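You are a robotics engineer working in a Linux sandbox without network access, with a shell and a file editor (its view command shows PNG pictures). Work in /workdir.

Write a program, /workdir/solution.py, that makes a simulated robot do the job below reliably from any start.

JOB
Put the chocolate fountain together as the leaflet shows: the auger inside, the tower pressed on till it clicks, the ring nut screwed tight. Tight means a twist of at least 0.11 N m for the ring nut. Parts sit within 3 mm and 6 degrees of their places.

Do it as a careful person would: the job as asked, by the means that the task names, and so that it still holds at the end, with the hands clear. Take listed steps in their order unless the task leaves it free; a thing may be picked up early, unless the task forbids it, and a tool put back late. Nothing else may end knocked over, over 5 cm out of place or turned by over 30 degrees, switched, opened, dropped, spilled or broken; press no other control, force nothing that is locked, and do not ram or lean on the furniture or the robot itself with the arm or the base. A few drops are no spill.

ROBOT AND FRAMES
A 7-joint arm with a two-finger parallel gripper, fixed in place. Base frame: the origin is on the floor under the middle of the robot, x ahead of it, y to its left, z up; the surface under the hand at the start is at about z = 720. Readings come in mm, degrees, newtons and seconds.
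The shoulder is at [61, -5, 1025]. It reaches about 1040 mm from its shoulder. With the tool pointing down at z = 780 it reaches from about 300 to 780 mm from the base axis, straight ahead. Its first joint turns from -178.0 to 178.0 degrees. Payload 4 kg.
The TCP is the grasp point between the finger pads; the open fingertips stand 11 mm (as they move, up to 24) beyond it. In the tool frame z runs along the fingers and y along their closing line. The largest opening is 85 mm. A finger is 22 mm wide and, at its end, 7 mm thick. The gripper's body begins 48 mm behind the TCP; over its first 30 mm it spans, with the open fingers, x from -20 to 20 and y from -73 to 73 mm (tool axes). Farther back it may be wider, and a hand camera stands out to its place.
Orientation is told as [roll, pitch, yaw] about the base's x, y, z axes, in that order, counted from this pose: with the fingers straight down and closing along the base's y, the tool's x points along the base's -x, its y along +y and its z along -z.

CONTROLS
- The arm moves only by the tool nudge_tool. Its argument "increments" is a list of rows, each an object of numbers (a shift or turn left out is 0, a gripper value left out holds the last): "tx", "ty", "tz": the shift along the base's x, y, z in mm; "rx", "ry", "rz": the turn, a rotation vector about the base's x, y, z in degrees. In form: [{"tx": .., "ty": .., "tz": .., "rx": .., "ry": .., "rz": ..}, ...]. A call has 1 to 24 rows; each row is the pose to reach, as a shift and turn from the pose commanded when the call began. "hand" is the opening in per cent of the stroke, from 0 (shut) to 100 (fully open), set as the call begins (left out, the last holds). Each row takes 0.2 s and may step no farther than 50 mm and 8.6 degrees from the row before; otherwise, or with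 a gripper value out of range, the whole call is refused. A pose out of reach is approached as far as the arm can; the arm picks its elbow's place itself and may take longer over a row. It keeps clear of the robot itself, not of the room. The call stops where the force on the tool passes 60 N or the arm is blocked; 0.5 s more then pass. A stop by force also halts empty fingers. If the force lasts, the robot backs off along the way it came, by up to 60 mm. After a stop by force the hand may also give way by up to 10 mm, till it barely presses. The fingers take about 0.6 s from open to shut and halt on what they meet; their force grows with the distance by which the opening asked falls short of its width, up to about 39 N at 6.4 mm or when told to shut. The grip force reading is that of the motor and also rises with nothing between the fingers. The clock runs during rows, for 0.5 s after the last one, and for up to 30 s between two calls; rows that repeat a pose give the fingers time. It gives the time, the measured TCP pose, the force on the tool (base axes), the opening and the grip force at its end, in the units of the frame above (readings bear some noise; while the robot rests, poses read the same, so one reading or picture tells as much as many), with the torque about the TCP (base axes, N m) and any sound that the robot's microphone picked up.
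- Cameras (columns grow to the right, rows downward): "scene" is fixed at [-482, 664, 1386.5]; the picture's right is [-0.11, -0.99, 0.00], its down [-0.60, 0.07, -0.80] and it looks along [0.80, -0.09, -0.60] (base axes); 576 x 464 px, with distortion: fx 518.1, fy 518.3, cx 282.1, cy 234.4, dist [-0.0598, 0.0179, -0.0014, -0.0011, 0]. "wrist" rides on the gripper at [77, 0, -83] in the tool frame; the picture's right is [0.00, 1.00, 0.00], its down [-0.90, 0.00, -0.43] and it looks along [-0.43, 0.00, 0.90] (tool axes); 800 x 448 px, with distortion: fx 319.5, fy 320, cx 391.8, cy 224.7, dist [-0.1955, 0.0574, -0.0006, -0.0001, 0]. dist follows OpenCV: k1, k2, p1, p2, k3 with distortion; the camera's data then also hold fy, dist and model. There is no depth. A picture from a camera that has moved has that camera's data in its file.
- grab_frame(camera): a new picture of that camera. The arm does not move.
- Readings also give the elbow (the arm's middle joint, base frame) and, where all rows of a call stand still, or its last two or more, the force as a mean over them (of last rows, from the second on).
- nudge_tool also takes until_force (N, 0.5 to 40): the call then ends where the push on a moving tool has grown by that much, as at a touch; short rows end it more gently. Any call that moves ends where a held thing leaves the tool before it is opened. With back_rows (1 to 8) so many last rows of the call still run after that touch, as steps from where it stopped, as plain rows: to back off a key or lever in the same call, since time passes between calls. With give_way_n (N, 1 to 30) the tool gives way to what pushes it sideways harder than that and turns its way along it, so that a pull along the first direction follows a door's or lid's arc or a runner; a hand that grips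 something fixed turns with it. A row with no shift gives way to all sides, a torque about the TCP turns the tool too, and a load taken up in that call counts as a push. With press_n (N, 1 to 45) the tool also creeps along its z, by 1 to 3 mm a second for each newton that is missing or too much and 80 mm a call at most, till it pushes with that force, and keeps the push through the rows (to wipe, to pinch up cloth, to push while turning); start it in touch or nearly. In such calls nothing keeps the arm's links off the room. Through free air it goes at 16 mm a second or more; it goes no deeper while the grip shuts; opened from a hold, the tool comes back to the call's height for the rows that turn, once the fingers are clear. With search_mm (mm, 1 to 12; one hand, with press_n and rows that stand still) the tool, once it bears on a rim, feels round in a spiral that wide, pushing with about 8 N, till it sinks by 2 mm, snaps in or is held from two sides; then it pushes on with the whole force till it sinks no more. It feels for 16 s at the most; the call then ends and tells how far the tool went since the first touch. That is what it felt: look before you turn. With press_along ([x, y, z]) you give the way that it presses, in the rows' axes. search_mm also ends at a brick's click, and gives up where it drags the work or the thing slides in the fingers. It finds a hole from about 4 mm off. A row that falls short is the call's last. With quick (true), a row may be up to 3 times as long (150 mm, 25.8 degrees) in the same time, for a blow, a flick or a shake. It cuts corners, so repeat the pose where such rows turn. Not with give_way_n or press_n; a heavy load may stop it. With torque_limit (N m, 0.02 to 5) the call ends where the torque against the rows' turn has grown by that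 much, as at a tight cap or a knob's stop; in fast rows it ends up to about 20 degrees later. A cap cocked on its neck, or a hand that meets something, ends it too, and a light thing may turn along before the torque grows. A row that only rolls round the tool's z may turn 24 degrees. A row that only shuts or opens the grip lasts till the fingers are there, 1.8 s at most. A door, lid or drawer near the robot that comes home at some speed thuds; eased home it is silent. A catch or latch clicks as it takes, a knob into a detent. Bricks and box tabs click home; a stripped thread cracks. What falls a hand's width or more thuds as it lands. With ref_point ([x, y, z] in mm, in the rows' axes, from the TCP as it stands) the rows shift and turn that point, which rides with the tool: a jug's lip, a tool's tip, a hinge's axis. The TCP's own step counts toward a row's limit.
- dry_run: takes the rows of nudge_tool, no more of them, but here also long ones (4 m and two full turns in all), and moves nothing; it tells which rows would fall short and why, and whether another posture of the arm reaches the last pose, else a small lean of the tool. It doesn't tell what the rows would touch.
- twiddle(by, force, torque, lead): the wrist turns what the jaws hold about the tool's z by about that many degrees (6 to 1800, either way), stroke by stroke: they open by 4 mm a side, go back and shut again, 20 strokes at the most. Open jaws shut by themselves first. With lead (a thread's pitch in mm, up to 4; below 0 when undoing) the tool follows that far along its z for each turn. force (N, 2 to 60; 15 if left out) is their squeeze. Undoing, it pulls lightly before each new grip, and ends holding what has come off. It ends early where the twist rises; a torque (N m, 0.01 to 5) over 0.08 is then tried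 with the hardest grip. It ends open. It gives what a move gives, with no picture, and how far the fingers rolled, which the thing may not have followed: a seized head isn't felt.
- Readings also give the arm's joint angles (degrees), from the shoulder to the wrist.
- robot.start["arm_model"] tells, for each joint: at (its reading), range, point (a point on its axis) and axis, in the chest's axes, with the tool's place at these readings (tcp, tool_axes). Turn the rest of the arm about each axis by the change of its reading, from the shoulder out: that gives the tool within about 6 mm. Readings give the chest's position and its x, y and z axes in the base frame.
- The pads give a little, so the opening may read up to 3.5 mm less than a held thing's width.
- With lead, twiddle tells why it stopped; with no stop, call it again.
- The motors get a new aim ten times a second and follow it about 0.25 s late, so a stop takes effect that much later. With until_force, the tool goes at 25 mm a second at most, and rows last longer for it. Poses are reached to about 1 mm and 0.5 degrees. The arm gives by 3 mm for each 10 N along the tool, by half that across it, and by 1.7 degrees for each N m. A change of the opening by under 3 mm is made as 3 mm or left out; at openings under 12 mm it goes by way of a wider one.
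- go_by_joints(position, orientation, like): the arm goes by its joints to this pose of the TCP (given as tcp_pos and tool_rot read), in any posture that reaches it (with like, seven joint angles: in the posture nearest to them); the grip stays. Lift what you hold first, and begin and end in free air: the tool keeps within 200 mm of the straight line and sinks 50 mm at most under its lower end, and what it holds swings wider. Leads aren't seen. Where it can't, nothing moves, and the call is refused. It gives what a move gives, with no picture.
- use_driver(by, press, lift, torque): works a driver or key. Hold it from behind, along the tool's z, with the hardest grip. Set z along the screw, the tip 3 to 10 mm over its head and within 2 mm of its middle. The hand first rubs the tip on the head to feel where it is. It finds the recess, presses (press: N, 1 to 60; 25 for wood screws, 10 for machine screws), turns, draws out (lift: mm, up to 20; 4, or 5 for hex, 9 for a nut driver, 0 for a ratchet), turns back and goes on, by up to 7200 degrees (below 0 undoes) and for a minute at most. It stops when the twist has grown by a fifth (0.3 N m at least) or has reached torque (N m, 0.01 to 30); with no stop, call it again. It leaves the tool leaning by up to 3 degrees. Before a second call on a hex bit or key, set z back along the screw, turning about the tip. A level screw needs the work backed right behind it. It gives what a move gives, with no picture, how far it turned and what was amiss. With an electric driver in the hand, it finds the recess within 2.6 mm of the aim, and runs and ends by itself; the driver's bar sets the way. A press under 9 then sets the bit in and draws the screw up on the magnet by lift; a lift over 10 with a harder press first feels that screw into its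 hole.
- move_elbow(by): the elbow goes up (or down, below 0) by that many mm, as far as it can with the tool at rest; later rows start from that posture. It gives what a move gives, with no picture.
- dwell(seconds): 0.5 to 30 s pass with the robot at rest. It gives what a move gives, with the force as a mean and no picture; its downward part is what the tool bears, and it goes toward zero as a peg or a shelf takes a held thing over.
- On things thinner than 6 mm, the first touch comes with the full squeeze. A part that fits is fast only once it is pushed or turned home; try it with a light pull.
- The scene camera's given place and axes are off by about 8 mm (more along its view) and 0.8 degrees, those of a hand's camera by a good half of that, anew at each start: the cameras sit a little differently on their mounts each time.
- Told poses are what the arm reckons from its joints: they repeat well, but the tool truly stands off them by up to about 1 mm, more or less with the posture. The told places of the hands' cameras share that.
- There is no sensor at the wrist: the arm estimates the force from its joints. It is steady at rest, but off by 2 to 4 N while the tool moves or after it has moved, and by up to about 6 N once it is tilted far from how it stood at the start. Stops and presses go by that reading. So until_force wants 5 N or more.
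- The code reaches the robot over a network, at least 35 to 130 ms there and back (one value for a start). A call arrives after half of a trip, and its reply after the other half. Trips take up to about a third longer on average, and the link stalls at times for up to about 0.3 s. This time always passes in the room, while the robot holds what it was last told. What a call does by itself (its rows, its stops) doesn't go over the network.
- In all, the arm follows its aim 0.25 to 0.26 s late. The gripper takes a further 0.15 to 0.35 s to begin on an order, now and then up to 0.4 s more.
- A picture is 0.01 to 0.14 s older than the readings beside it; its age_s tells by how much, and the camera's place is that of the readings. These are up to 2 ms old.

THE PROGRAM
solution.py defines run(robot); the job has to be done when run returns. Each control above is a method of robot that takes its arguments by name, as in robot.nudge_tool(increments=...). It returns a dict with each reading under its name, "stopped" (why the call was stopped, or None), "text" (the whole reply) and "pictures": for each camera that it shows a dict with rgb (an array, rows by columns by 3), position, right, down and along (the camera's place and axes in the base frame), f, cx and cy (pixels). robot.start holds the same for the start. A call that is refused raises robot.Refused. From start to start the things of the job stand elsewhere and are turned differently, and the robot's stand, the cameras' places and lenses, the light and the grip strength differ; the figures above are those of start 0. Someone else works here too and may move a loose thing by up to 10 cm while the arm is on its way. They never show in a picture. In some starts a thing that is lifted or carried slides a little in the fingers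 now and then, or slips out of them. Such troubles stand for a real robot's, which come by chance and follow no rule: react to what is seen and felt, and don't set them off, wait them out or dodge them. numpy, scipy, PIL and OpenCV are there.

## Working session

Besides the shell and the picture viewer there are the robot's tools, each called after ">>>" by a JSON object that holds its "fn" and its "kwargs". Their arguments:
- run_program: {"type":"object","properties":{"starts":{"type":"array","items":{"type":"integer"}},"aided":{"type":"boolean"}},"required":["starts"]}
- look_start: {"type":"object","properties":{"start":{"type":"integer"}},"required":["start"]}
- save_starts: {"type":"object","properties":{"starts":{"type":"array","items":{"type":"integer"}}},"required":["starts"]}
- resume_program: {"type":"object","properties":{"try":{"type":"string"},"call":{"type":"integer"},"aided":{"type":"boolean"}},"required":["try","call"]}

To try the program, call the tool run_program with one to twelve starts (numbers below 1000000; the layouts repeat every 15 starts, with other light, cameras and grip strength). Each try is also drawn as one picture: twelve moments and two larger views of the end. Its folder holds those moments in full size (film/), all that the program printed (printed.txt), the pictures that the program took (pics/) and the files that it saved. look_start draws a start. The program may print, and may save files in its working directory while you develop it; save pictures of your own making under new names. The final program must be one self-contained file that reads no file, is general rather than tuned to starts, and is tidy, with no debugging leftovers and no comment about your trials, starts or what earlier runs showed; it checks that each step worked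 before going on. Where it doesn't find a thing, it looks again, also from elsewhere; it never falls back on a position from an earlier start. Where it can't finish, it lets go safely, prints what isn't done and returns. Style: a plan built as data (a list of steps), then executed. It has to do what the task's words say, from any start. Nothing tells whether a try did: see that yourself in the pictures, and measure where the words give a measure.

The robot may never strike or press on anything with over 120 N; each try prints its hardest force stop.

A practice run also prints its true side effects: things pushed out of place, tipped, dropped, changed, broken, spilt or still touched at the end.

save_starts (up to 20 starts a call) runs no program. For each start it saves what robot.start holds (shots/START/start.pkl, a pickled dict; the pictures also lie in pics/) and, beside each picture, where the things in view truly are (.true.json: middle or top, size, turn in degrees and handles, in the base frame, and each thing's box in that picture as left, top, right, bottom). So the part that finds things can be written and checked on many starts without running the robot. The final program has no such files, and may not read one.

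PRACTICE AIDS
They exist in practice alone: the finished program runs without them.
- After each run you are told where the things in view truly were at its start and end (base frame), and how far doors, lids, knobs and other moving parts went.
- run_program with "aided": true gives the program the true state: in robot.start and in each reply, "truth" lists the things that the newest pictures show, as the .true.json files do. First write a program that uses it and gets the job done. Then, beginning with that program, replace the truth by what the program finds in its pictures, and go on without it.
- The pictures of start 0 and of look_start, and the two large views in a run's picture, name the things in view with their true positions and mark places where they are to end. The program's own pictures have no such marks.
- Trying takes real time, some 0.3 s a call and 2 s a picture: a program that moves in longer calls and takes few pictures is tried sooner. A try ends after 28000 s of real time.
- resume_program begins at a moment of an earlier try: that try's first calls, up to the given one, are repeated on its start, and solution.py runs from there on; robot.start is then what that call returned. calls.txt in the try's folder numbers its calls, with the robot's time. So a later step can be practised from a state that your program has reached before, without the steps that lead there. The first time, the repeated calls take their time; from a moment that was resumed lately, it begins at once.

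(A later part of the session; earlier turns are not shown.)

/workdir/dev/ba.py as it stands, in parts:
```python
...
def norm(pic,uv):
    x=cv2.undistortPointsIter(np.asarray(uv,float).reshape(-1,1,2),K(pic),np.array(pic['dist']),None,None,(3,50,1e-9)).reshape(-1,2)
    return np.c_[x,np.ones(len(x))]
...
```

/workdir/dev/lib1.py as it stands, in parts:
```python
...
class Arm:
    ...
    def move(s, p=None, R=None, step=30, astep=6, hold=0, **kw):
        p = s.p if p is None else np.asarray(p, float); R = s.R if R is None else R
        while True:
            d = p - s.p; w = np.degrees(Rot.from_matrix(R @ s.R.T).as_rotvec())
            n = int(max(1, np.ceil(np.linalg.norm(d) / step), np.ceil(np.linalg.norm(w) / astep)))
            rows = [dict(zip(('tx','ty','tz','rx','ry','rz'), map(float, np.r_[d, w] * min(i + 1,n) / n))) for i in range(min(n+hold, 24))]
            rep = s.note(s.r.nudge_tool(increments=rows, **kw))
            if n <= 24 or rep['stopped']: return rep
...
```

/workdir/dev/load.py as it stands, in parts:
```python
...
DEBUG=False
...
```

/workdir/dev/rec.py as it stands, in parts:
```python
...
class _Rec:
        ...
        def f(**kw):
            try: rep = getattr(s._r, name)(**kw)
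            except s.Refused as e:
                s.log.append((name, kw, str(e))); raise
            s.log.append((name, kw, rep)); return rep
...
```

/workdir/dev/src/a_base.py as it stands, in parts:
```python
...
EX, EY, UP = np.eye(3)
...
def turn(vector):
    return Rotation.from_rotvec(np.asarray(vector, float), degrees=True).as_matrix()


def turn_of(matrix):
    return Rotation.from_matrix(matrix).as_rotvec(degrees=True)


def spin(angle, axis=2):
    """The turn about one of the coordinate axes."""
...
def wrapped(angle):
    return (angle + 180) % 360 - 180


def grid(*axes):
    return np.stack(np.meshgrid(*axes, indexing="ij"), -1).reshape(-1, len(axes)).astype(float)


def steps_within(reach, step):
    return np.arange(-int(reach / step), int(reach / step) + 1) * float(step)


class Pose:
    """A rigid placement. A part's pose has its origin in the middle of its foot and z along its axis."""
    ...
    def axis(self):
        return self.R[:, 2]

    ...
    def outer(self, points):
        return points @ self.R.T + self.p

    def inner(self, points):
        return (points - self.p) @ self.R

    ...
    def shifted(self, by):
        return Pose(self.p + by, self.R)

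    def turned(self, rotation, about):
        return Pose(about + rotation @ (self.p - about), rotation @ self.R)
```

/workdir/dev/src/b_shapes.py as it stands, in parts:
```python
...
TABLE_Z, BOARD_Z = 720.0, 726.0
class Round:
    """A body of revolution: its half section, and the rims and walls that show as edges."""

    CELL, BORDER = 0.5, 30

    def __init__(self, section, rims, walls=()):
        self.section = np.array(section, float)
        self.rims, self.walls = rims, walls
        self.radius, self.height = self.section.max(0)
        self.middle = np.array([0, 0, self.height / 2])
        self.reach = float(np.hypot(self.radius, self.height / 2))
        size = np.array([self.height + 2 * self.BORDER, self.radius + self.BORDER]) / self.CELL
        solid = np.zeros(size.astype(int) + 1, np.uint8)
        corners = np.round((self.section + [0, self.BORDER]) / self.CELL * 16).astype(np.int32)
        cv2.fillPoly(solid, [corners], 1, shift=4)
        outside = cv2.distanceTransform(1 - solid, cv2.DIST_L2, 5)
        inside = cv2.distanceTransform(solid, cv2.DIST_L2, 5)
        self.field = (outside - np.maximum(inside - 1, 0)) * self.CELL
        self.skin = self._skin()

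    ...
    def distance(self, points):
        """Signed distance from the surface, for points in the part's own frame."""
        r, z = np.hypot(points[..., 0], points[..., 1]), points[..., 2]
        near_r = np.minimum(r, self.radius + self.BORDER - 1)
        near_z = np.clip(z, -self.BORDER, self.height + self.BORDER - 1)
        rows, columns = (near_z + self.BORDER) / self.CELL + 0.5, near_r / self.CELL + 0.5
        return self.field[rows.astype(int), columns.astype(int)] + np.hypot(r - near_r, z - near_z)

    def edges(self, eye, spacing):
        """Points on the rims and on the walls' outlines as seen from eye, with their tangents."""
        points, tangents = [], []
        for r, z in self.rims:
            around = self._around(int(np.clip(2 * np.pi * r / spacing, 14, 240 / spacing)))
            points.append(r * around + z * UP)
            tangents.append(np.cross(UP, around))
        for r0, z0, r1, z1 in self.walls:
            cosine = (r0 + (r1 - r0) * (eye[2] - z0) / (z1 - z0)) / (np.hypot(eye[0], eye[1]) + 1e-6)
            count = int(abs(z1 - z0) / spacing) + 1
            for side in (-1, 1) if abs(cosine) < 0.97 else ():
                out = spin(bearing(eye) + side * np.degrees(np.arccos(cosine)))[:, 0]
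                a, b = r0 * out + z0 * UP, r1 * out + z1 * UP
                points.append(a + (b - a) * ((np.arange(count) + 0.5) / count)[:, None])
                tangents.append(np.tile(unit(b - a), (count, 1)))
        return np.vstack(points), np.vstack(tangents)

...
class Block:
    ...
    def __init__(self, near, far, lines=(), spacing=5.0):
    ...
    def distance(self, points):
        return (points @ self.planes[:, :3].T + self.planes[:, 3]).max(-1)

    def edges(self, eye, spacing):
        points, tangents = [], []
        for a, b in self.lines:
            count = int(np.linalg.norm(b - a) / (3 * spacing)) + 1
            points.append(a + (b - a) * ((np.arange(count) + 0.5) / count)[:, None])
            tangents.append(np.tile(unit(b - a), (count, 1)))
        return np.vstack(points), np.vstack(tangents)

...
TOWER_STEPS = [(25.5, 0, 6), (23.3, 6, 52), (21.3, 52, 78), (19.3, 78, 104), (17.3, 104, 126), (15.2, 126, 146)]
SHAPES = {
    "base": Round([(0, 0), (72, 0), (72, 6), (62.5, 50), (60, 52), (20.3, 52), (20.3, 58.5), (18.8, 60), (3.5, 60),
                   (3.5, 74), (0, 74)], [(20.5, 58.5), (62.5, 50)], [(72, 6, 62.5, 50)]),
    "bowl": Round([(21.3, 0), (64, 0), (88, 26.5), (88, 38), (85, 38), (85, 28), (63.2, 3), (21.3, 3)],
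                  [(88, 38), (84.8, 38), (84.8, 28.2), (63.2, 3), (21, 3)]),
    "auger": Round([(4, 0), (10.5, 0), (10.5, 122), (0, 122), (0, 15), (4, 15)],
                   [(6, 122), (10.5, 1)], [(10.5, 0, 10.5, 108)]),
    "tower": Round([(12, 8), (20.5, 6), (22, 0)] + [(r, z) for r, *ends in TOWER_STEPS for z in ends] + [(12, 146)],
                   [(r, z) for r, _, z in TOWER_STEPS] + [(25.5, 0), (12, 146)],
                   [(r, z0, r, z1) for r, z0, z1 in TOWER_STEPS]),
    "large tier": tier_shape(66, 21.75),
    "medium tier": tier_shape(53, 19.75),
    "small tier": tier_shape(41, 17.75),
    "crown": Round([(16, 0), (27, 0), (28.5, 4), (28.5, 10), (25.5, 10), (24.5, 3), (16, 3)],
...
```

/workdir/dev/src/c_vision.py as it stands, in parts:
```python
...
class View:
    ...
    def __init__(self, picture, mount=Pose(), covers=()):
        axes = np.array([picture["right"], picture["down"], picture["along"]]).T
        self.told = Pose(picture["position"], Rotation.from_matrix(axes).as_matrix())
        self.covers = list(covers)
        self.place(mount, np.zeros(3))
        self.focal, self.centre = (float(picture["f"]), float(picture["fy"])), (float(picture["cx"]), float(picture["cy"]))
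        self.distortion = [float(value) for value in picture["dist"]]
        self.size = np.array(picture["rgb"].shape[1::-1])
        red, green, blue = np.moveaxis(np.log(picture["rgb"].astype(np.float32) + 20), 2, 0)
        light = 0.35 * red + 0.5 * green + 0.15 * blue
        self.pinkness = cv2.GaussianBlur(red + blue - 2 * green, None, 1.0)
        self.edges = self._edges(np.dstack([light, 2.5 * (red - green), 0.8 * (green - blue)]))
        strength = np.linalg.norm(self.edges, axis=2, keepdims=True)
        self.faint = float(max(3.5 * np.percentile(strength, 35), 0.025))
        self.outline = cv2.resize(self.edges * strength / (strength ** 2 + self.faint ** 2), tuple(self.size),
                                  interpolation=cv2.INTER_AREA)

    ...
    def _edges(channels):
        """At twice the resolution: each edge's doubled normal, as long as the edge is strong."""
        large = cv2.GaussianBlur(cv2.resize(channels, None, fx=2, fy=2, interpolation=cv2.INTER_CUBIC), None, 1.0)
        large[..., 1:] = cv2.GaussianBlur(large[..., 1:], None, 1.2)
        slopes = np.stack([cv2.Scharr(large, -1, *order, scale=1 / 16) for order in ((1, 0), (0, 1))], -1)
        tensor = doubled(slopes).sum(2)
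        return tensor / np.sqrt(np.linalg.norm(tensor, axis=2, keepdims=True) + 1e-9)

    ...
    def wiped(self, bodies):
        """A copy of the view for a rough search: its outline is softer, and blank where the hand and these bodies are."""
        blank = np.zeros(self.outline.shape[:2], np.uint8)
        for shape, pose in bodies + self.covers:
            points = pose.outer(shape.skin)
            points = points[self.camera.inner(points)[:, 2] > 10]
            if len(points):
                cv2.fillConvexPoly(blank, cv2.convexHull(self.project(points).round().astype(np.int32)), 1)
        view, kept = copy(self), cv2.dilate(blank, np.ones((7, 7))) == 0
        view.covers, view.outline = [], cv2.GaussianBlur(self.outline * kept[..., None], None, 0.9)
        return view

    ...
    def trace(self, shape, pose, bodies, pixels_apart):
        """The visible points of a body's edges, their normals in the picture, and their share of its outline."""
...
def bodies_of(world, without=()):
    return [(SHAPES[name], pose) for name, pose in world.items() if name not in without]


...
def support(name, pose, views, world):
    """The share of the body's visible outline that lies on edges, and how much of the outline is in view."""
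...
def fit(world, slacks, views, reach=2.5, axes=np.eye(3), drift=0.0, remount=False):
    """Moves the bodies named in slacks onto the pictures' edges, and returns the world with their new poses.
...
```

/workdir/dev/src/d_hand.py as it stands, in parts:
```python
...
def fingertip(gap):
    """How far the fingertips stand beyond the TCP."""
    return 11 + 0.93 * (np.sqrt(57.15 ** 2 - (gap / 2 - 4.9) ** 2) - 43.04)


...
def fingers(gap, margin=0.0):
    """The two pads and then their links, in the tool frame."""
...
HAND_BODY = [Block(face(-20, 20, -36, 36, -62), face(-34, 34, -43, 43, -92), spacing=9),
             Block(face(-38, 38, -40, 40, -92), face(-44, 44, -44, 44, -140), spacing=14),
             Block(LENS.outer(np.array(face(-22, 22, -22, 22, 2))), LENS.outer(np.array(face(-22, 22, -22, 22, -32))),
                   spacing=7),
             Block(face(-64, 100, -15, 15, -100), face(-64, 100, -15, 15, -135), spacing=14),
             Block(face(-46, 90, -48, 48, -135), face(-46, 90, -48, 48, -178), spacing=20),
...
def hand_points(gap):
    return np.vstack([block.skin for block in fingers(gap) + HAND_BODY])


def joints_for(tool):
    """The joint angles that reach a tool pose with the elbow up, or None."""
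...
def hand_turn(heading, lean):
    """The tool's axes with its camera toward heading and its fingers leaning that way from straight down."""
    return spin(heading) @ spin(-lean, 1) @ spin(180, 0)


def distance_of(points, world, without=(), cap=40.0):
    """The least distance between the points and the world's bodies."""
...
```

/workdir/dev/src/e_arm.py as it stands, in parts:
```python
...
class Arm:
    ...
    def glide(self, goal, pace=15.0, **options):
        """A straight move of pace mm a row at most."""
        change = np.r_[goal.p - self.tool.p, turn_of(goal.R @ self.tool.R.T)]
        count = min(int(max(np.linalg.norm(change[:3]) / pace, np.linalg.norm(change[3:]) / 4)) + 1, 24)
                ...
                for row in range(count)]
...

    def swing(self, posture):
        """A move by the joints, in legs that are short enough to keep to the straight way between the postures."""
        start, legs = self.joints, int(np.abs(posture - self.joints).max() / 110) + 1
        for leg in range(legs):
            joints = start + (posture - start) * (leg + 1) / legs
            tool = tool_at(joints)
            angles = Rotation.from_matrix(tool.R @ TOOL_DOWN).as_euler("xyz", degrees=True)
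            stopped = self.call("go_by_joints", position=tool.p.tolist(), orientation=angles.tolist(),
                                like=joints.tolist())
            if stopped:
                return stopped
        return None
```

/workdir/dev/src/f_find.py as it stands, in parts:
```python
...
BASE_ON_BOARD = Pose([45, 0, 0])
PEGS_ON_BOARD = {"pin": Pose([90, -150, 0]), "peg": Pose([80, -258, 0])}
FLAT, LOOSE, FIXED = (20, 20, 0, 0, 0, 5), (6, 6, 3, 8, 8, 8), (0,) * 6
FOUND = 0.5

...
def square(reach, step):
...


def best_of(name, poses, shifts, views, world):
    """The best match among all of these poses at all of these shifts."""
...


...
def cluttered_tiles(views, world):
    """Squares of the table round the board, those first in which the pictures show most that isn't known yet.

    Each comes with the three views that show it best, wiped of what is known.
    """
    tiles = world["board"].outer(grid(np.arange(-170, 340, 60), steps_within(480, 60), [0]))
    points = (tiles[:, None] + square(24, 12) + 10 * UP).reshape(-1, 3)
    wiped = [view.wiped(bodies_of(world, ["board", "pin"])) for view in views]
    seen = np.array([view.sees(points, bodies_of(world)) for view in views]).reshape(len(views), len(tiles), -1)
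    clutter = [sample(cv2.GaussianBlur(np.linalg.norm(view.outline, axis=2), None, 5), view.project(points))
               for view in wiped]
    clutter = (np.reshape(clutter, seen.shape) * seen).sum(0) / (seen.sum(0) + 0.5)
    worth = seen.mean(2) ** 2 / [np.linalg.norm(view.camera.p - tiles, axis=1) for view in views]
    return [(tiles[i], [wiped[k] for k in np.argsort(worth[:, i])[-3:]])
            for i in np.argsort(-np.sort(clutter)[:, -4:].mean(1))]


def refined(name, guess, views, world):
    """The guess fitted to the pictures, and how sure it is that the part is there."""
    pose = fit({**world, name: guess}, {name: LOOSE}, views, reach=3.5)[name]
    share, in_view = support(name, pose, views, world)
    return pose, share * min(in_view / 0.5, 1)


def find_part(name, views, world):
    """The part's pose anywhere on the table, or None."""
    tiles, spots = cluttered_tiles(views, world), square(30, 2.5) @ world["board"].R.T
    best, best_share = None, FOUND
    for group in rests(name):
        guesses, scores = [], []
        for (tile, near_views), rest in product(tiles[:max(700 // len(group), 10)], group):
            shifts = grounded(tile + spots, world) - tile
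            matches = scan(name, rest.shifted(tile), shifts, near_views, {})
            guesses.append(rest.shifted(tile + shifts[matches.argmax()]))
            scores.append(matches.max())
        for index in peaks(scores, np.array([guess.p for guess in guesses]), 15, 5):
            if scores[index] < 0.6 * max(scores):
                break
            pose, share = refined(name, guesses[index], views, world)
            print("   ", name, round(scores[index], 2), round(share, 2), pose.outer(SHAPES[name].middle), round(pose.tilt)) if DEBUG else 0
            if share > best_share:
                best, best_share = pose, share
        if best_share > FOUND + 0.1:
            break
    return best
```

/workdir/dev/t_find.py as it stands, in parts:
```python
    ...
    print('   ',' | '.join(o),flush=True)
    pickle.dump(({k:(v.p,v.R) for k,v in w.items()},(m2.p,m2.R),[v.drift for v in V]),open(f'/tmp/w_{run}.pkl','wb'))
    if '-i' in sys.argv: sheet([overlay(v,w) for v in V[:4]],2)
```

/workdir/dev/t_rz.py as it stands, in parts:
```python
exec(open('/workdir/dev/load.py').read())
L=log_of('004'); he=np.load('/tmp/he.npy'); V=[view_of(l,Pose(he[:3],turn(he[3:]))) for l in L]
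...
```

View /tmp/m.png

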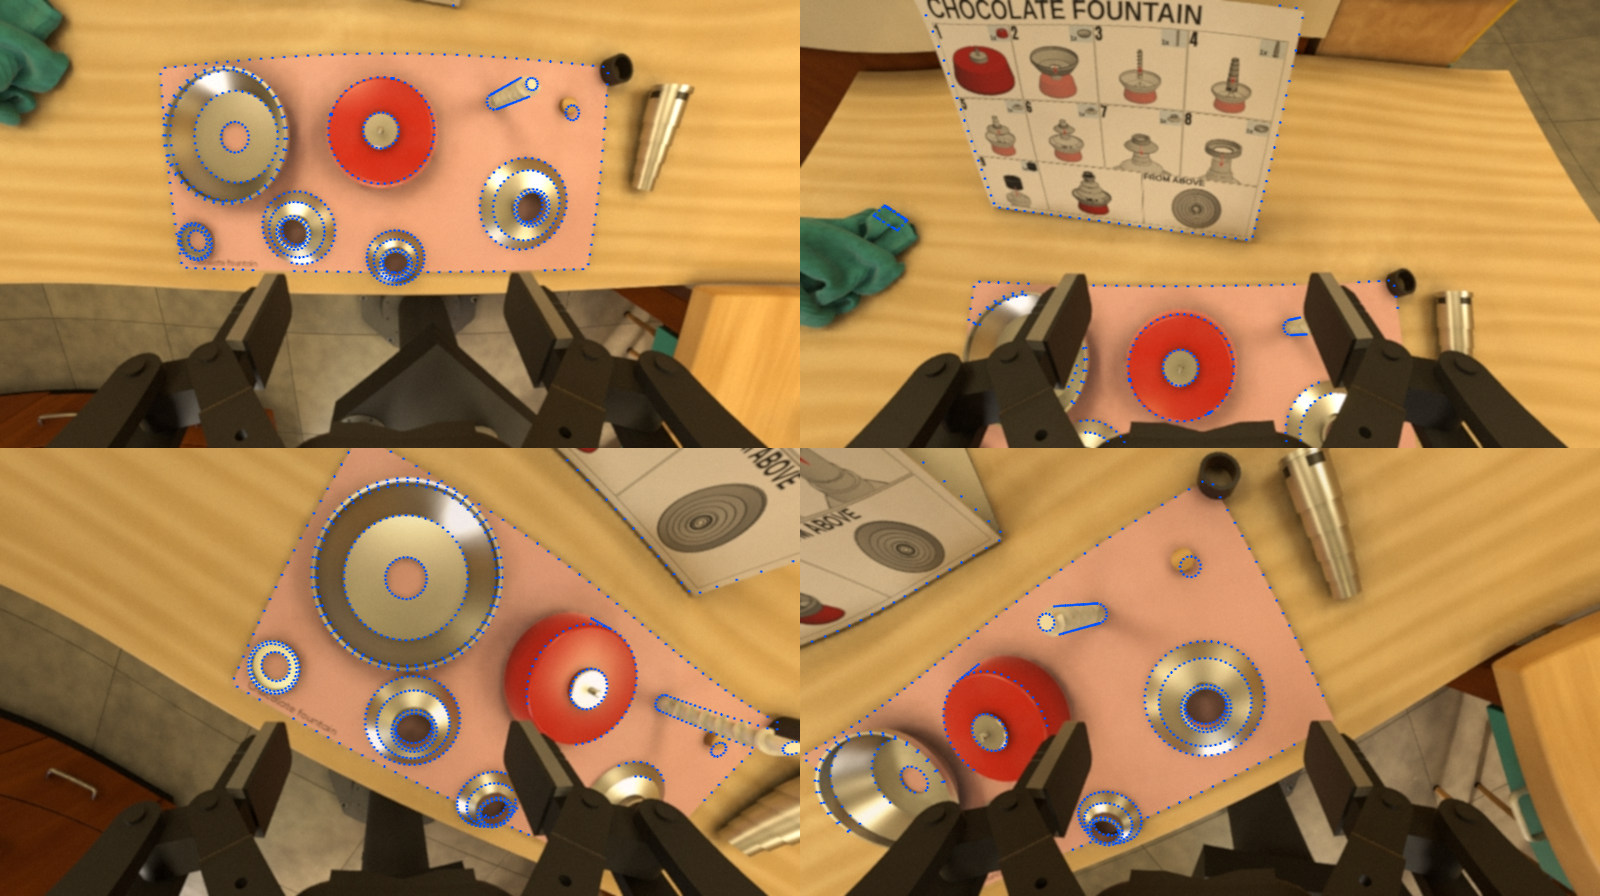

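```bash
cd /workdir; python3 - <<'E'
p='dev/src/b_shapes.py'; s=open(p).read()
s=s.replace('def __init__(self, section, rims, walls=()):','def __init__(self, section, rims, walls=(), ledges=()):')
s=s.replace('self.rims, self.walls = rims, walls','self.rims, self.walls, self.ledges = rims, walls, ledges')
s=s.replace('''its half section, and the rims and walls that show as edges."""''','''its half section, the rims and walls that show as edges, and the ledges.

    A ledge is a rim that shows only from above.
    """''')
s=s.replace('''        for r, z in self.rims:
''','''        for r, z in self.rims + [(r, z) for r, z in self.ledges if eye[2] - z > 0.35 * np.hypot(eye[0], eye[1])]:
''')
s=s.replace('''                   [(r, z) for r, _, z in TOWER_STEPS] + [(25.5, 0), (12, 146)],
                   [(r, z0, r, z1) for r, z0, z1 in TOWER_STEPS]),''','''                   [(25.5, 0), (15.2, 146), (12, 146)], [(r, z0, r, z1) for r, z0, z1 in TOWER_STEPS],
                   [(r, z) for r, _, z in TOWER_STEPS[:-1]]),''')
s=s.replace('''                   [(6, 122), (10.5, 1)], [(10.5, 0, 10.5, 108)]),''','''                   [(6, 122), (10.5, 1)], [(10.5, 0, 10.5, 108)]),''')
open(p,'w').write(s)
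p='dev/src/c_vision.py'; s=open(p).read()
s=s.replace('''        self.edges = self._edges(''','''        self.green = cv2.GaussianBlur(green - red, None, 2.0) > 0.25
        self.edges = self._edges(''')
s=s.replace('blank = np.zeros(self.outline.shape[:2], np.uint8)','blank = self.green.astype(np.uint8)')
s=s.replace('''its outline is softer, and blank where the hand and these bodies are."""''','''its outline is softer, and blank where no part can be.

        That is on the hand, on these bodies and on anything green.
        """''')
open(p,'w').write(s)
p='dev/src/f_find.py'; s=open(p).read()
s=s.replace('Pose([80, -258, 0])','Pose([85, -255, 0])')
s=s.replace('''    clutter = (np.reshape(clutter, seen.shape) * seen).sum(0) / (seen.sum(0) + 0.5)
''','''    clutter = (np.reshape(clutter, seen.shape) * seen).sum(0) / (seen.sum(0) + 0.5)
    clutter *= world["board"].inner(points)[:, 0].reshape(clutter.shape) > -160
''')
s=s.replace('max(700 // len(group), 10)','max(900 // len(group), 16)')
s=s.replace('''            if share > best_share:
                best, best_share = pose, share
        if best_share > FOUND + 0.1:
            break
    return best''','''            if share > FOUND and share + scores[index] > best_score:
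                best, best_score = pose, share + scores[index]
        if best:
            return best
    return None''').replace('best, best_share = None, FOUND','best, best_score = None, 0.7').replace('FOUND = 0.5','FOUND = 0.45')
open(p,'w').write(s)
E
export OMP_NUM_THREADS=1 OPENBLAS_NUM_THREADS=1; (python3 dev/t_find.py start{15,16,17,18,19,20,21} -v > /tmp/o1 & python3 dev/t_find.py start{22,23,24,25,26,27,28,29} -v > /tmp/o2; wait); cat /tmp/o1 /tmp/o2 | python3 -c "
import sys,re
c={}
for l in sys.stdin:
    m=re.match(r' +([a-z ]+) ([\d.]+) ([\d.]+) \[',l)
    if m: c.setdefault(m[1],[]).append(m[2][1:]+'/'+m[3][1:])
    elif l.startswith('start'): print(l[:16],{k[:3]:v[:3] for k,v in c.items() if k in('crown','ring nut','auger','tower')}); c={}
    else: print('      ','|'.join(l.split('|')[-2:]).strip(), 'MISSING' in l)
" | tr -d "'"
```

```text
start15 t 3 21 t {cro: [.63/.66], rin: [.45/.73], aug: [.65/.65], tow: [.4/.6, .25/.27]}
       aug 0.65 0.8,-0.1,0.9 0 | tow 0.60 1.2,0.3,1.0 0 False
start16 t 3 21 t {cro: [.58/.64], rin: [.53/.8], aug: [.62/.63], tow: [.39/.67, .29/.31, .29/.27]}
       aug 0.63 -0.3,-0.2,-0.1 0 | tow 0.67 -0.3,0.4,1.2 0 False
start17 t 3 21 t {cro: [.55/.66], rin: [.64/.87], aug: [.46/.62], tow: [.31/.68, .22/.28, .2/.25]}
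       aug 0.62 1.2,-1.1,0.5 0 | tow 0.69 1.6,-1.1,0.7 0 False
start18 t 3 20 t {cro: [.68/.64], rin: [.68/.78], aug: [.6/.63], tow: [.37/.58, .26/.2, .23/.29]}
       aug 0.63 -1.0,-0.3,0.2 0 | tow 0.59 -0.4,-0.7,0.4 0 False
start19 t 3 22 t {cro: [.52/.7], rin: [.6/.81], aug: [.55/.65], tow: [.24/.72, .23/.28, .22/.3]}
       aug 0.65 0.2,1.0,0.1 0 | tow 0.73 0.5,0.8,1.1 -0 False
start20 t 3 21 t {cro: [.71/.71], rin: [.52/.74], aug: [.61/.64], tow: [.33/.63, .25/.21, .24/.27]}
       aug 0.64 0.7,1.2,-0.1 0 | tow 0.64 0.5,1.6,0.9 0 False
start21 t 3 20 t {cro: [.7/.61], rin: [.59/.54], aug: [.66/.67], tow: [.49/.69, .39/.32, .35/.28]}
       aug 0.68 -1.8,-0.5,0.2 0 | tow 0.70 -1.4,-0.1,-0.1 0 False
start22 t 3 22 t {cro: [.4/.59, .32/.26], rin: [.7/.81], aug: [.53/.6], tow: [.41/.68, .29/.4, .26/.21]}
       aug 0.60 -0.9,-0.3,0.4 0 | tow 0.68 -1.0,-0.8,1.1 0 False
start23 t 3 22 t {cro: [.5/.65, .36/.27], rin: [.56/.83], aug: [.57/.6], tow: [.32/.71, .3/.3, .29/.4]}
       aug 0.60 -0.2,0.9,-0.7 0 | tow 0.72 -0.4,1.8,1.1 0 False
start24 t 3 22 t {cro: [.73/.72], rin: [.68/.87], aug: [.62/.68], tow: [.43/.7]}
       aug 0.68 0.8,1.0,0.0 0 | tow 0.70 0.7,0.6,0.7 0 False
start25 t 3 22 t {cro: [.71/.77], rin: [.58/.89], aug: [.61/.68], tow: [.34/.46, .29/.32, .27/.44]}
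       aug 0.67 1.2,-1.3,-0.1 0 | tow 0.60 0.7,-0.6,-0.5 -1 False
start26 t 3 22 t {cro: [.6/.69], rin: [.58/.81], aug: [.6/.7], tow: [.3/.71, .29/.31, .29/.26]}
       aug 0.70 -0.0,1.9,0.2 0 | tow 0.72 -0.1,1.4,0.5 0 False
start27 t 3 20 t {cro: [.7/.77], rin: [.57/.89], aug: [.67/.69], tow: [.42/.56, .38/.28, .38/.26]}
       aug 0.69 1.1,0.2,-0.3 0 | tow 0.56 -3.5,-3.5,2.1 -0 False
start28 t 3 21 t {cro: [.66/.69], rin: [.58/.72], aug: [.57/.65], tow: [.36/.68, .28/.25, .25/.26]}
       aug 0.65 -0.3,0.5,0.3 0 | tow 0.68 0.0,0.4,1.0 0 False
start29 t 3 19 t {cro: [.29/.51, .27/.24], rin: [.45/.65], aug: [.52/.54], tow: [.33/.61, .27/.31, .24/.28]}
       aug 0.54 -1.0,-1.1,0.7 0 | tow 0.62 -1.6,-0.6,1.4 -0 False
```

```bash
cd /workdir; grep -h -o ">>.*" runs/0{07,08,09,10,11}_start1/printed.txt | cut -c1-260 | sort | uniq -c | sort -rn | head -14; grep -h -i -E "twid|stop|rose|come off" runs/01[01]_start1/printed.txt | cut -c1-260 | head; grep -n "press_n" runs/007_start1/solution.py | cut -c1-220
```

```text
      2 >> ['heard: snap', 'fingers rolled: 240.0', 'strokes: 3']
      2 >> ['fingers rolled: 240.0', 'strokes: 3']
      1 >> ['out of reach, approached as far as the arm can: row 4 (row 4: the arm is stretched; short by 11.0 mm and 4.0 degrees)']
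      1 >> ['heard: snap']
      1 >> ['heard: pop']
      1 >> ['heard: pop', 'fingers rolled: 60.0', 'strokes: 1', 'stopped: it has come off its thread and is still held']
      1 >> ['heard: pop', 'fingers rolled: 122.0', 'strokes: 2', 'stopped: it has come off its thread and is still held']
      1 >> ['fingers rolled: 22.0', 'strokes: 2', 'stopped: the twist at the wrist rose to the torque asked for']
twiddle t 411.3 [624.4, 220.9, 946.0] [0.2, -0.2, -172.0] F [0.1, 0.6, -1.3] T [0.01, 0.12, -0.12] gap 58.7 0.1 J [21, 45, -1, 56, 1, 78, -14] 
     >> ['heard: pop', 'fingers rolled: 60.0', 'strokes: 1', 'stopped: it has come off its thread and is still held']
twiddle t 416.4 [624.9, 220.9, 945.9] [0.1, 0.0, 127.9] F [-0.2, -0.2, -0.5] T [-0.08, -0.1, -0.12] gap 40.0 30.8 J [26, 45, 12, 57, -9, 79, -68] it has come off its thread and is still held
twiddle t 436.6 [624.7, 220.7, 945.1] [0.5, 0.3, 67.5] F [-0.9, 0.4, -0.9] T [-0.06, -0.12, -0.2] gap 58.7 0.1 J [32, 47, 25, 56, -18, 81, -123] 
twiddle t 466.9 [624.2, 220.2, 944.8] [0.4, -0.5, -172.2] F [0.6, 0.7, -2.1] T [0.07, 0.04, -0.22] gap 59.6 0.1 J [21, 46, -2, 56, 2, 79, -14] 
twiddle t 488.2 [624.6, 220.4, 943.9] [1.1, 0.1, 127.8] F [-0.8, 0.2, -0.9] T [-0.01, -0.18, -0.17] gap 58.7 0.0 J [26, 46, 12, 56, -8, 80, -69] 
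     >> ['fingers rolled: 22.0', 'strokes: 2', 'stopped: the twist at the wrist rose to the torque asked for']
twiddle t 500.8 [624.7, 220.0, 943.8] [0.8, 0.5, 96.7] F [-0.8, 0.6, -0.4] T [-0.2, -0.16, -0.23] gap 59.6 0.0 J [29, 46, 18, 56, -13, 80, -97] the twist at the wrist rose to the torque asked for
stops so far: 1, the hardest at 60 N
stopped: the twist at the wrist rose to the torque asked for
85:        a.note(robot.nudge_tool(increments=[{}]*5,press_n=f,press_along=[0,0,-1])); a.show('pressed'); a.pic(); a.T('fountain tower')
```

```bash
cd /workdir; python3 - <<'E'
p='dev/src/f_find.py'; s=open(p).read()
import re
s=re.sub(r'.*if DEBUG else 0\n','',s)
i=s.index('def refined'); j=s.index('def find_part')
s=s[:i]+'''def leanings(name, pose, count=2):
    """The pose, and the part leant a little to all sides about its middle."""
    middle, step = pose.outer(SHAPES[name].middle), np.degrees(2.2 / SHAPES[name].reach)
    return [pose.turned(turn(pose.R @ lean), middle) for lean in square(count, 1) * step]


def refined(name, guess, views, world):
    """The guess fitted to the pictures, and how sure it is that the part is there."""
    views = sorted(views, key=lambda view: -view.trace(SHAPES[name], guess, bodies_of(world, [name]), 5)[2]
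                   / np.linalg.norm(view.camera.p - guess.p))
    shifts = grid(steps_within(6, 1), steps_within(6, 1), (-2.5, 0, 2.5))
    guess = best_of(name, leanings(name, guess), shifts, views[:3], world)
    pose = fit({**world, name: guess}, {name: LOOSE}, views)[name]
    share, in_view = support(name, pose, views, world)
    return pose, share * min(in_view / 0.5, 1)


'''+s[j:]
s=s.replace('for guess in guesses]), 15, 5)','for guess in guesses]), 15, 6)')
open(p,'w').write(s)

p='dev/src/e_arm.py'; s=open(p).read()
s=s.replace('''    def swing(self''','''    def settle(self, goal, tolerance=0.35):
        """Nudges the tool until it stands at the goal; friction in the joints leaves it a little off after a move."""
        for _ in range(5):
            miss = goal.p - self.tool.p
            if np.linalg.norm(miss * [1, 1, 0.4]) < tolerance and np.linalg.norm(turn_of(goal.R @ self.tool.R.T)) < 0.4:
                return
            if self.glide(goal, pace=6):
                return

    def swing(self''')
open(p,'w').write(s)
E
cat > dev/src/g_grips.py <<'E'


# ---------------------------------------------------------------- ways to hold the parts

@dataclass(frozen=True)
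class Grip:
    """A way to hold a part: the tool's pose in the part's frame, and the finger gaps when shut and when open."""
    tool: Pose
    width: float
    opening: float
    cost: float = 0.0


@dataclass(frozen=True)
class Hold:
    """A grip at one of its headings round a part, with the tool's pose in the room."""
    grip: Grip
    tool: Pose
    cost: float


def grip_at(axes, in_part, in_tool, width, opening, cost):
    """The grip that brings a point of the part to a point that is given from the middle of the fingertips."""
    return Grip(Pose(in_part - axes @ (in_tool + fingertip(width) * UP), axes), width, opening, cost)


def ring_grips(width, lowest, leans, cost=0.0):
    """Grips across a ring from above, with the pads' lowest corners at the given height. The first lean is best."""
    grips = []
    for lean, (play, tightness) in product(leans, ((16, 0), (8, 6))):
        sine = np.sin(np.radians(lean))
        aside = -5 * sine - lean / 10
        height = lowest + 11 * abs(sine) + aside * sine
        grips.append(grip_at(hand_turn(0, lean), height * UP, aside * EX, width, width + play,
                             cost + tightness + 0.3 * abs(lean - leans[0])))
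    return grips


def side_grips(width, height, past, leans, cost=0.0):
    """Grips across a rod at the given height, with the fingertips so far past its axis. The first lean is best."""
    return [grip_at(hand_turn(0, lean), height * UP, -past * UP, width, width + play,
                    cost + tightness + 0.3 * abs(wrapped(lean - leans[0])))
            for lean, (play, tightness) in product(leans, ((22, 0), (12, 6)))]


def wall_grips():
    """Pinches of the bowl's wall, with the hand leaning outward and the camera to either side."""
    return [grip_at(spin(25, 1) @ hand_turn(side, 0), np.array([77.5, 0, 18]), np.zeros(3), 6.8, opening, cost)
            for side, (opening, cost) in product((90, -90), ((30, 0), (22, 6)))]


GRIPS = {
    "bowl": wall_grips(),
    "auger": ring_grips(21, 100, (0, 12, -12, 24)) + side_grips(21, 100, 7, (65, 50, 78), 20),
    "tower": side_grips(42.3, 66, 13, (68, 58, 76)) + side_grips(38.4, 91, 13, (70, 60, 80), 10),
    "large tier": ring_grips(50.6, 17.5, (50, 56)),
    "medium tier": ring_grips(46.8, 18, (15, 28, 40, 3)),
    "small tier": ring_grips(42, 18, (15, 28, 40, 3)),
    "crown": ring_grips(56.8, 1.5, (10, 22, 0, 35)) + ring_grips(56.8, 3.5, (10, 22, 0), 8),
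    "ring nut": ring_grips(40, 8, (8, 0, 20, 32)) + side_grips(40, 13, 6, (70, 55), 40),
}
SHIFTING_GRIPS = {
    "tower": side_grips(42.3, 66, 13, (90, -90, 110, -110, -70)) + side_grips(46.4, 35, 13, (90, -90, 110, -110), 10),
    "auger": side_grips(21, 61, 7, (90, -90, 110, -110, -70)),
    "ring nut": ring_grips(40, 10, (-12, -25, 45)) + side_grips(40, 11, 6, (90, -90, 110, -110), 10),
}
BACK_OFF = 55.0


def backed_off(tool, by=BACK_OFF):
    return tool.shifted(-by * tool.axis)


def strain(joints):
    """How near the arm is to its limits, or to postures in which it can't move the tool finely."""
    _, _, _, elbow, roll, bend, twist = np.abs(joints)
    return (0.5 * max(25 - elbow, 0) + 0.4 * max(25 - bend, 0) + 0.3 * max(bend - 100, 0) + 0.3 * max(elbow - 130, 0)
            + 0.05 * roll + 0.3 * max(roll - 90, 0) + 0.01 * twist + 0.2 * max(twist - 150, 0))


def hold_cost(name, grip, tool, rise, world):
    """What speaks against taking or leaving a part so, and moving it straight up by rise; None if it can't be."""
    path = [(tool, grip.width), (tool, grip.opening), (backed_off(tool, 25), grip.opening),
            (backed_off(tool), grip.opening)] + [(tool.shifted(share * rise * UP), grip.width) for share in (0.3, 0.6, 1)]
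    postures = [joints_for(pose) for pose, _ in (path[0], path[3], path[-1])]
    if any(joints is None for joints in postures) or np.ptp(postures, axis=0).max() > 70:
        return None
    tips = tool.outer(hand_points(round(grip.width)))
    if tips[:, 2].min() < TABLE_Z + 0.7 or distance_of(tips, {"board": world["board"]}) < 0.7:
        return None
    room = 12.0
    for pose, gap in path:
        room = min(room, distance_of(pose.outer(hand_points(round(gap))), world, [name, "board"], cap=room))
        if room < 2:
            return None
    return grip.cost + 0.4 * (12 - room) ** 2 + max(map(strain, postures)) + 25 * abs(tool.R[2, 1])


def holds(name, pose, grips, rise, world, step=15):
    """The ways in which the hand can be on the part at this pose, the best first."""
    found = []
    for grip, heading in product(grips, range(0, 360, step)):
        tool = pose @ Pose(R=spin(heading)) @ grip.tool
        cost = hold_cost(name, grip, tool, rise, world) if tool.axis[2] < -0.1 else None
        if cost is not None:
            found.append(Hold(grip, tool, cost))
    return sorted(found, key=lambda hold: hold.cost)
E
cat > dev/t_grip.py <<'E'
exec(open('/workdir/dev/load.py').read())
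SEAT=dict(zip(('bowl','auger','tower','large tier','medium tier','small tier','crown','ring nut'),(52,60,55,94,120,146,181,190)))
HOV=dict(zip(SEAT,(90,100,200,215,215,215,215,215)))
for n,G in GRIPS.items():
    print(n,[round(float(SHAPES[n].distance(g.tool.outer(np.vstack([b.skin for b in fingers(round(g.width))[2:]+HAND_BODY]))).min()),1) for g in G[::2]],[round(float(SHAPES[n].distance(g.tool.outer(hand_points(round(g.opening)))).min()),1) for g in G[:2]])
for run in sys.argv[1:]:
    W,m,D=pickle.load(open(f'/tmp/w_{run}.pkl','rb')); w={k:Pose(*v) for k,v in W.items()}; o=[]; t=time.time()
    for n in SEAT:
        seat=w['base']@Pose([0,0,SEAT[n]]); best=None
        for g in GRIPS[n]:
            a=holds(n,w[n],[g],35,w)
            if a and (best is None or a[0].cost<best[0]):
                b=holds(n,seat,[g],HOV[n]-SEAT[n],w)
                if b and (best is None or a[0].cost+b[0].cost-g.cost<best[0]): best=(a[0].cost+b[0].cost-g.cost,GRIPS[n].index(g),b[0].cost-g.cost)
        o.append(f'{n[:3]} '+('NONE' if best is None else '%.0f(%d,%.0f)'%best)); w[n]=seat
    print(run,' '.join(o),round(time.time()-t),flush=True)
E
export OMP_NUM_THREADS=1 OPENBLAS_NUM_THREADS=1; (python3 dev/t_grip.py start{15,16,17,18,19,20,21} > /tmp/o1 & python3 dev/t_grip.py start{22,23,24,25,26,27,28,29} > /tmp/o2; wait); cat /tmp/o1; tail -8 /tmp/o2
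```

```text
bowl [5.1, 5.1] [9.1, 5.3]
auger [7.0, 7.0, 7.0, 7.0, 7.0, 7.0, 7.0] [8.0, 4.0]
tower [6.5, 6.5, 6.5, 6.0, 6.0, 6.3] [8.9, 3.7]
large tier [7.3, 7.5] [4.8, 2.2]
medium tier [7.3, 7.5, 7.5, 7.1] [6.6, 4.0]
small tier [6.8, 6.9, 7.0, 6.6] [7.5, 3.5]
crown [7.3, 7.5, 7.1, 7.6, 7.7, 8.1, 7.5] [8.0, 4.0]
ring nut [7.0, 7.0, 7.0, 7.0, 7.0, 7.0] [8.0, 4.0]
start15 bow 24(2,12) aug 4(2,0) tow 5(0,2) lar 33(0,29) med 26(0,26) sma 31(0,29) cro 0(0,0) rin 26(0,20) 6
start16 bow 24(2,12) aug 0(0,0) tow NONE lar 34(0,29) med 28(0,26) sma 31(0,29) cro 0(0,0) rin NONE 5
start17 bow 24(0,12) aug 0(0,0) tow 16(4,6) lar 34(0,29) med 28(0,26) sma 31(0,29) cro 0(0,0) rin 20(0,20) 6
start18 bow 24(2,12) aug 4(2,0) tow NONE lar 32(0,29) med 26(0,26) sma 31(0,29) cro 0(0,0) rin 20(0,20) 4
start19 bow 24(2,12) aug 0(0,0) tow 5(0,3) lar 33(0,29) med 27(0,26) sma 31(0,29) cro 1(0,0) rin 20(0,20) 6
start20 bow 24(0,12) aug 0(0,0) tow 7(0,5) lar 35(0,29) med 28(0,26) sma 32(0,29) cro 0(0,0) rin 20(0,20) 7
start21 bow 24(2,12) aug 0(0,0) tow 13(4,6) lar 33(0,29) med 28(0,26) sma 31(0,29) cro 1(0,0) rin 21(0,20) 6
start22 bow 24(2,12) aug 0(0,0) tow 14(4,3) lar 32(0,29) med 28(0,26) sma 31(0,29) cro 1(0,0) rin 21(0,20) 6
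start23 bow 24(0,12) aug 0(0,0) tow NONE lar 33(0,29) med 28(0,26) sma 31(0,29) cro 1(0,0) rin 20(0,20) 6
start24 bow 24(2,12) aug 0(0,0) tow 27(1,5) lar 32(0,29) med 28(0,26) sma 31(0,29) cro 0(0,0) rin 22(0,20) 6
start25 bow 24(2,12) aug 0(0,0) tow 23(10,8) lar 33(0,29) med 28(0,26) sma 31(0,29) cro 0(0,0) rin 40(0,20) 5
start26 bow 24(2,12) aug 0(0,0) tow 7(0,5) lar 33(0,29) med 28(0,26) sma 31(0,29) cro 0(0,0) rin 33(4,20) 5
start27 bow 24(2,12) aug 0(0,0) tow 6(0,3) lar 32(0,29) med 27(0,26) sma 31(0,29) cro 0(0,0) rin NONE 5
start28 bow 24(2,12) aug 0(0,0) tow 5(0,3) lar 33(0,29) med 28(0,26) sma 31(0,29) cro 0(0,0) rin 20(0,20) 6
start29 bow 24(0,12) aug 0(0,0) tow 8(0,5) lar 34(0,29) med 28(0,26) sma 32(0,29) cro 1(0,0) rin 20(0,20) 6
```

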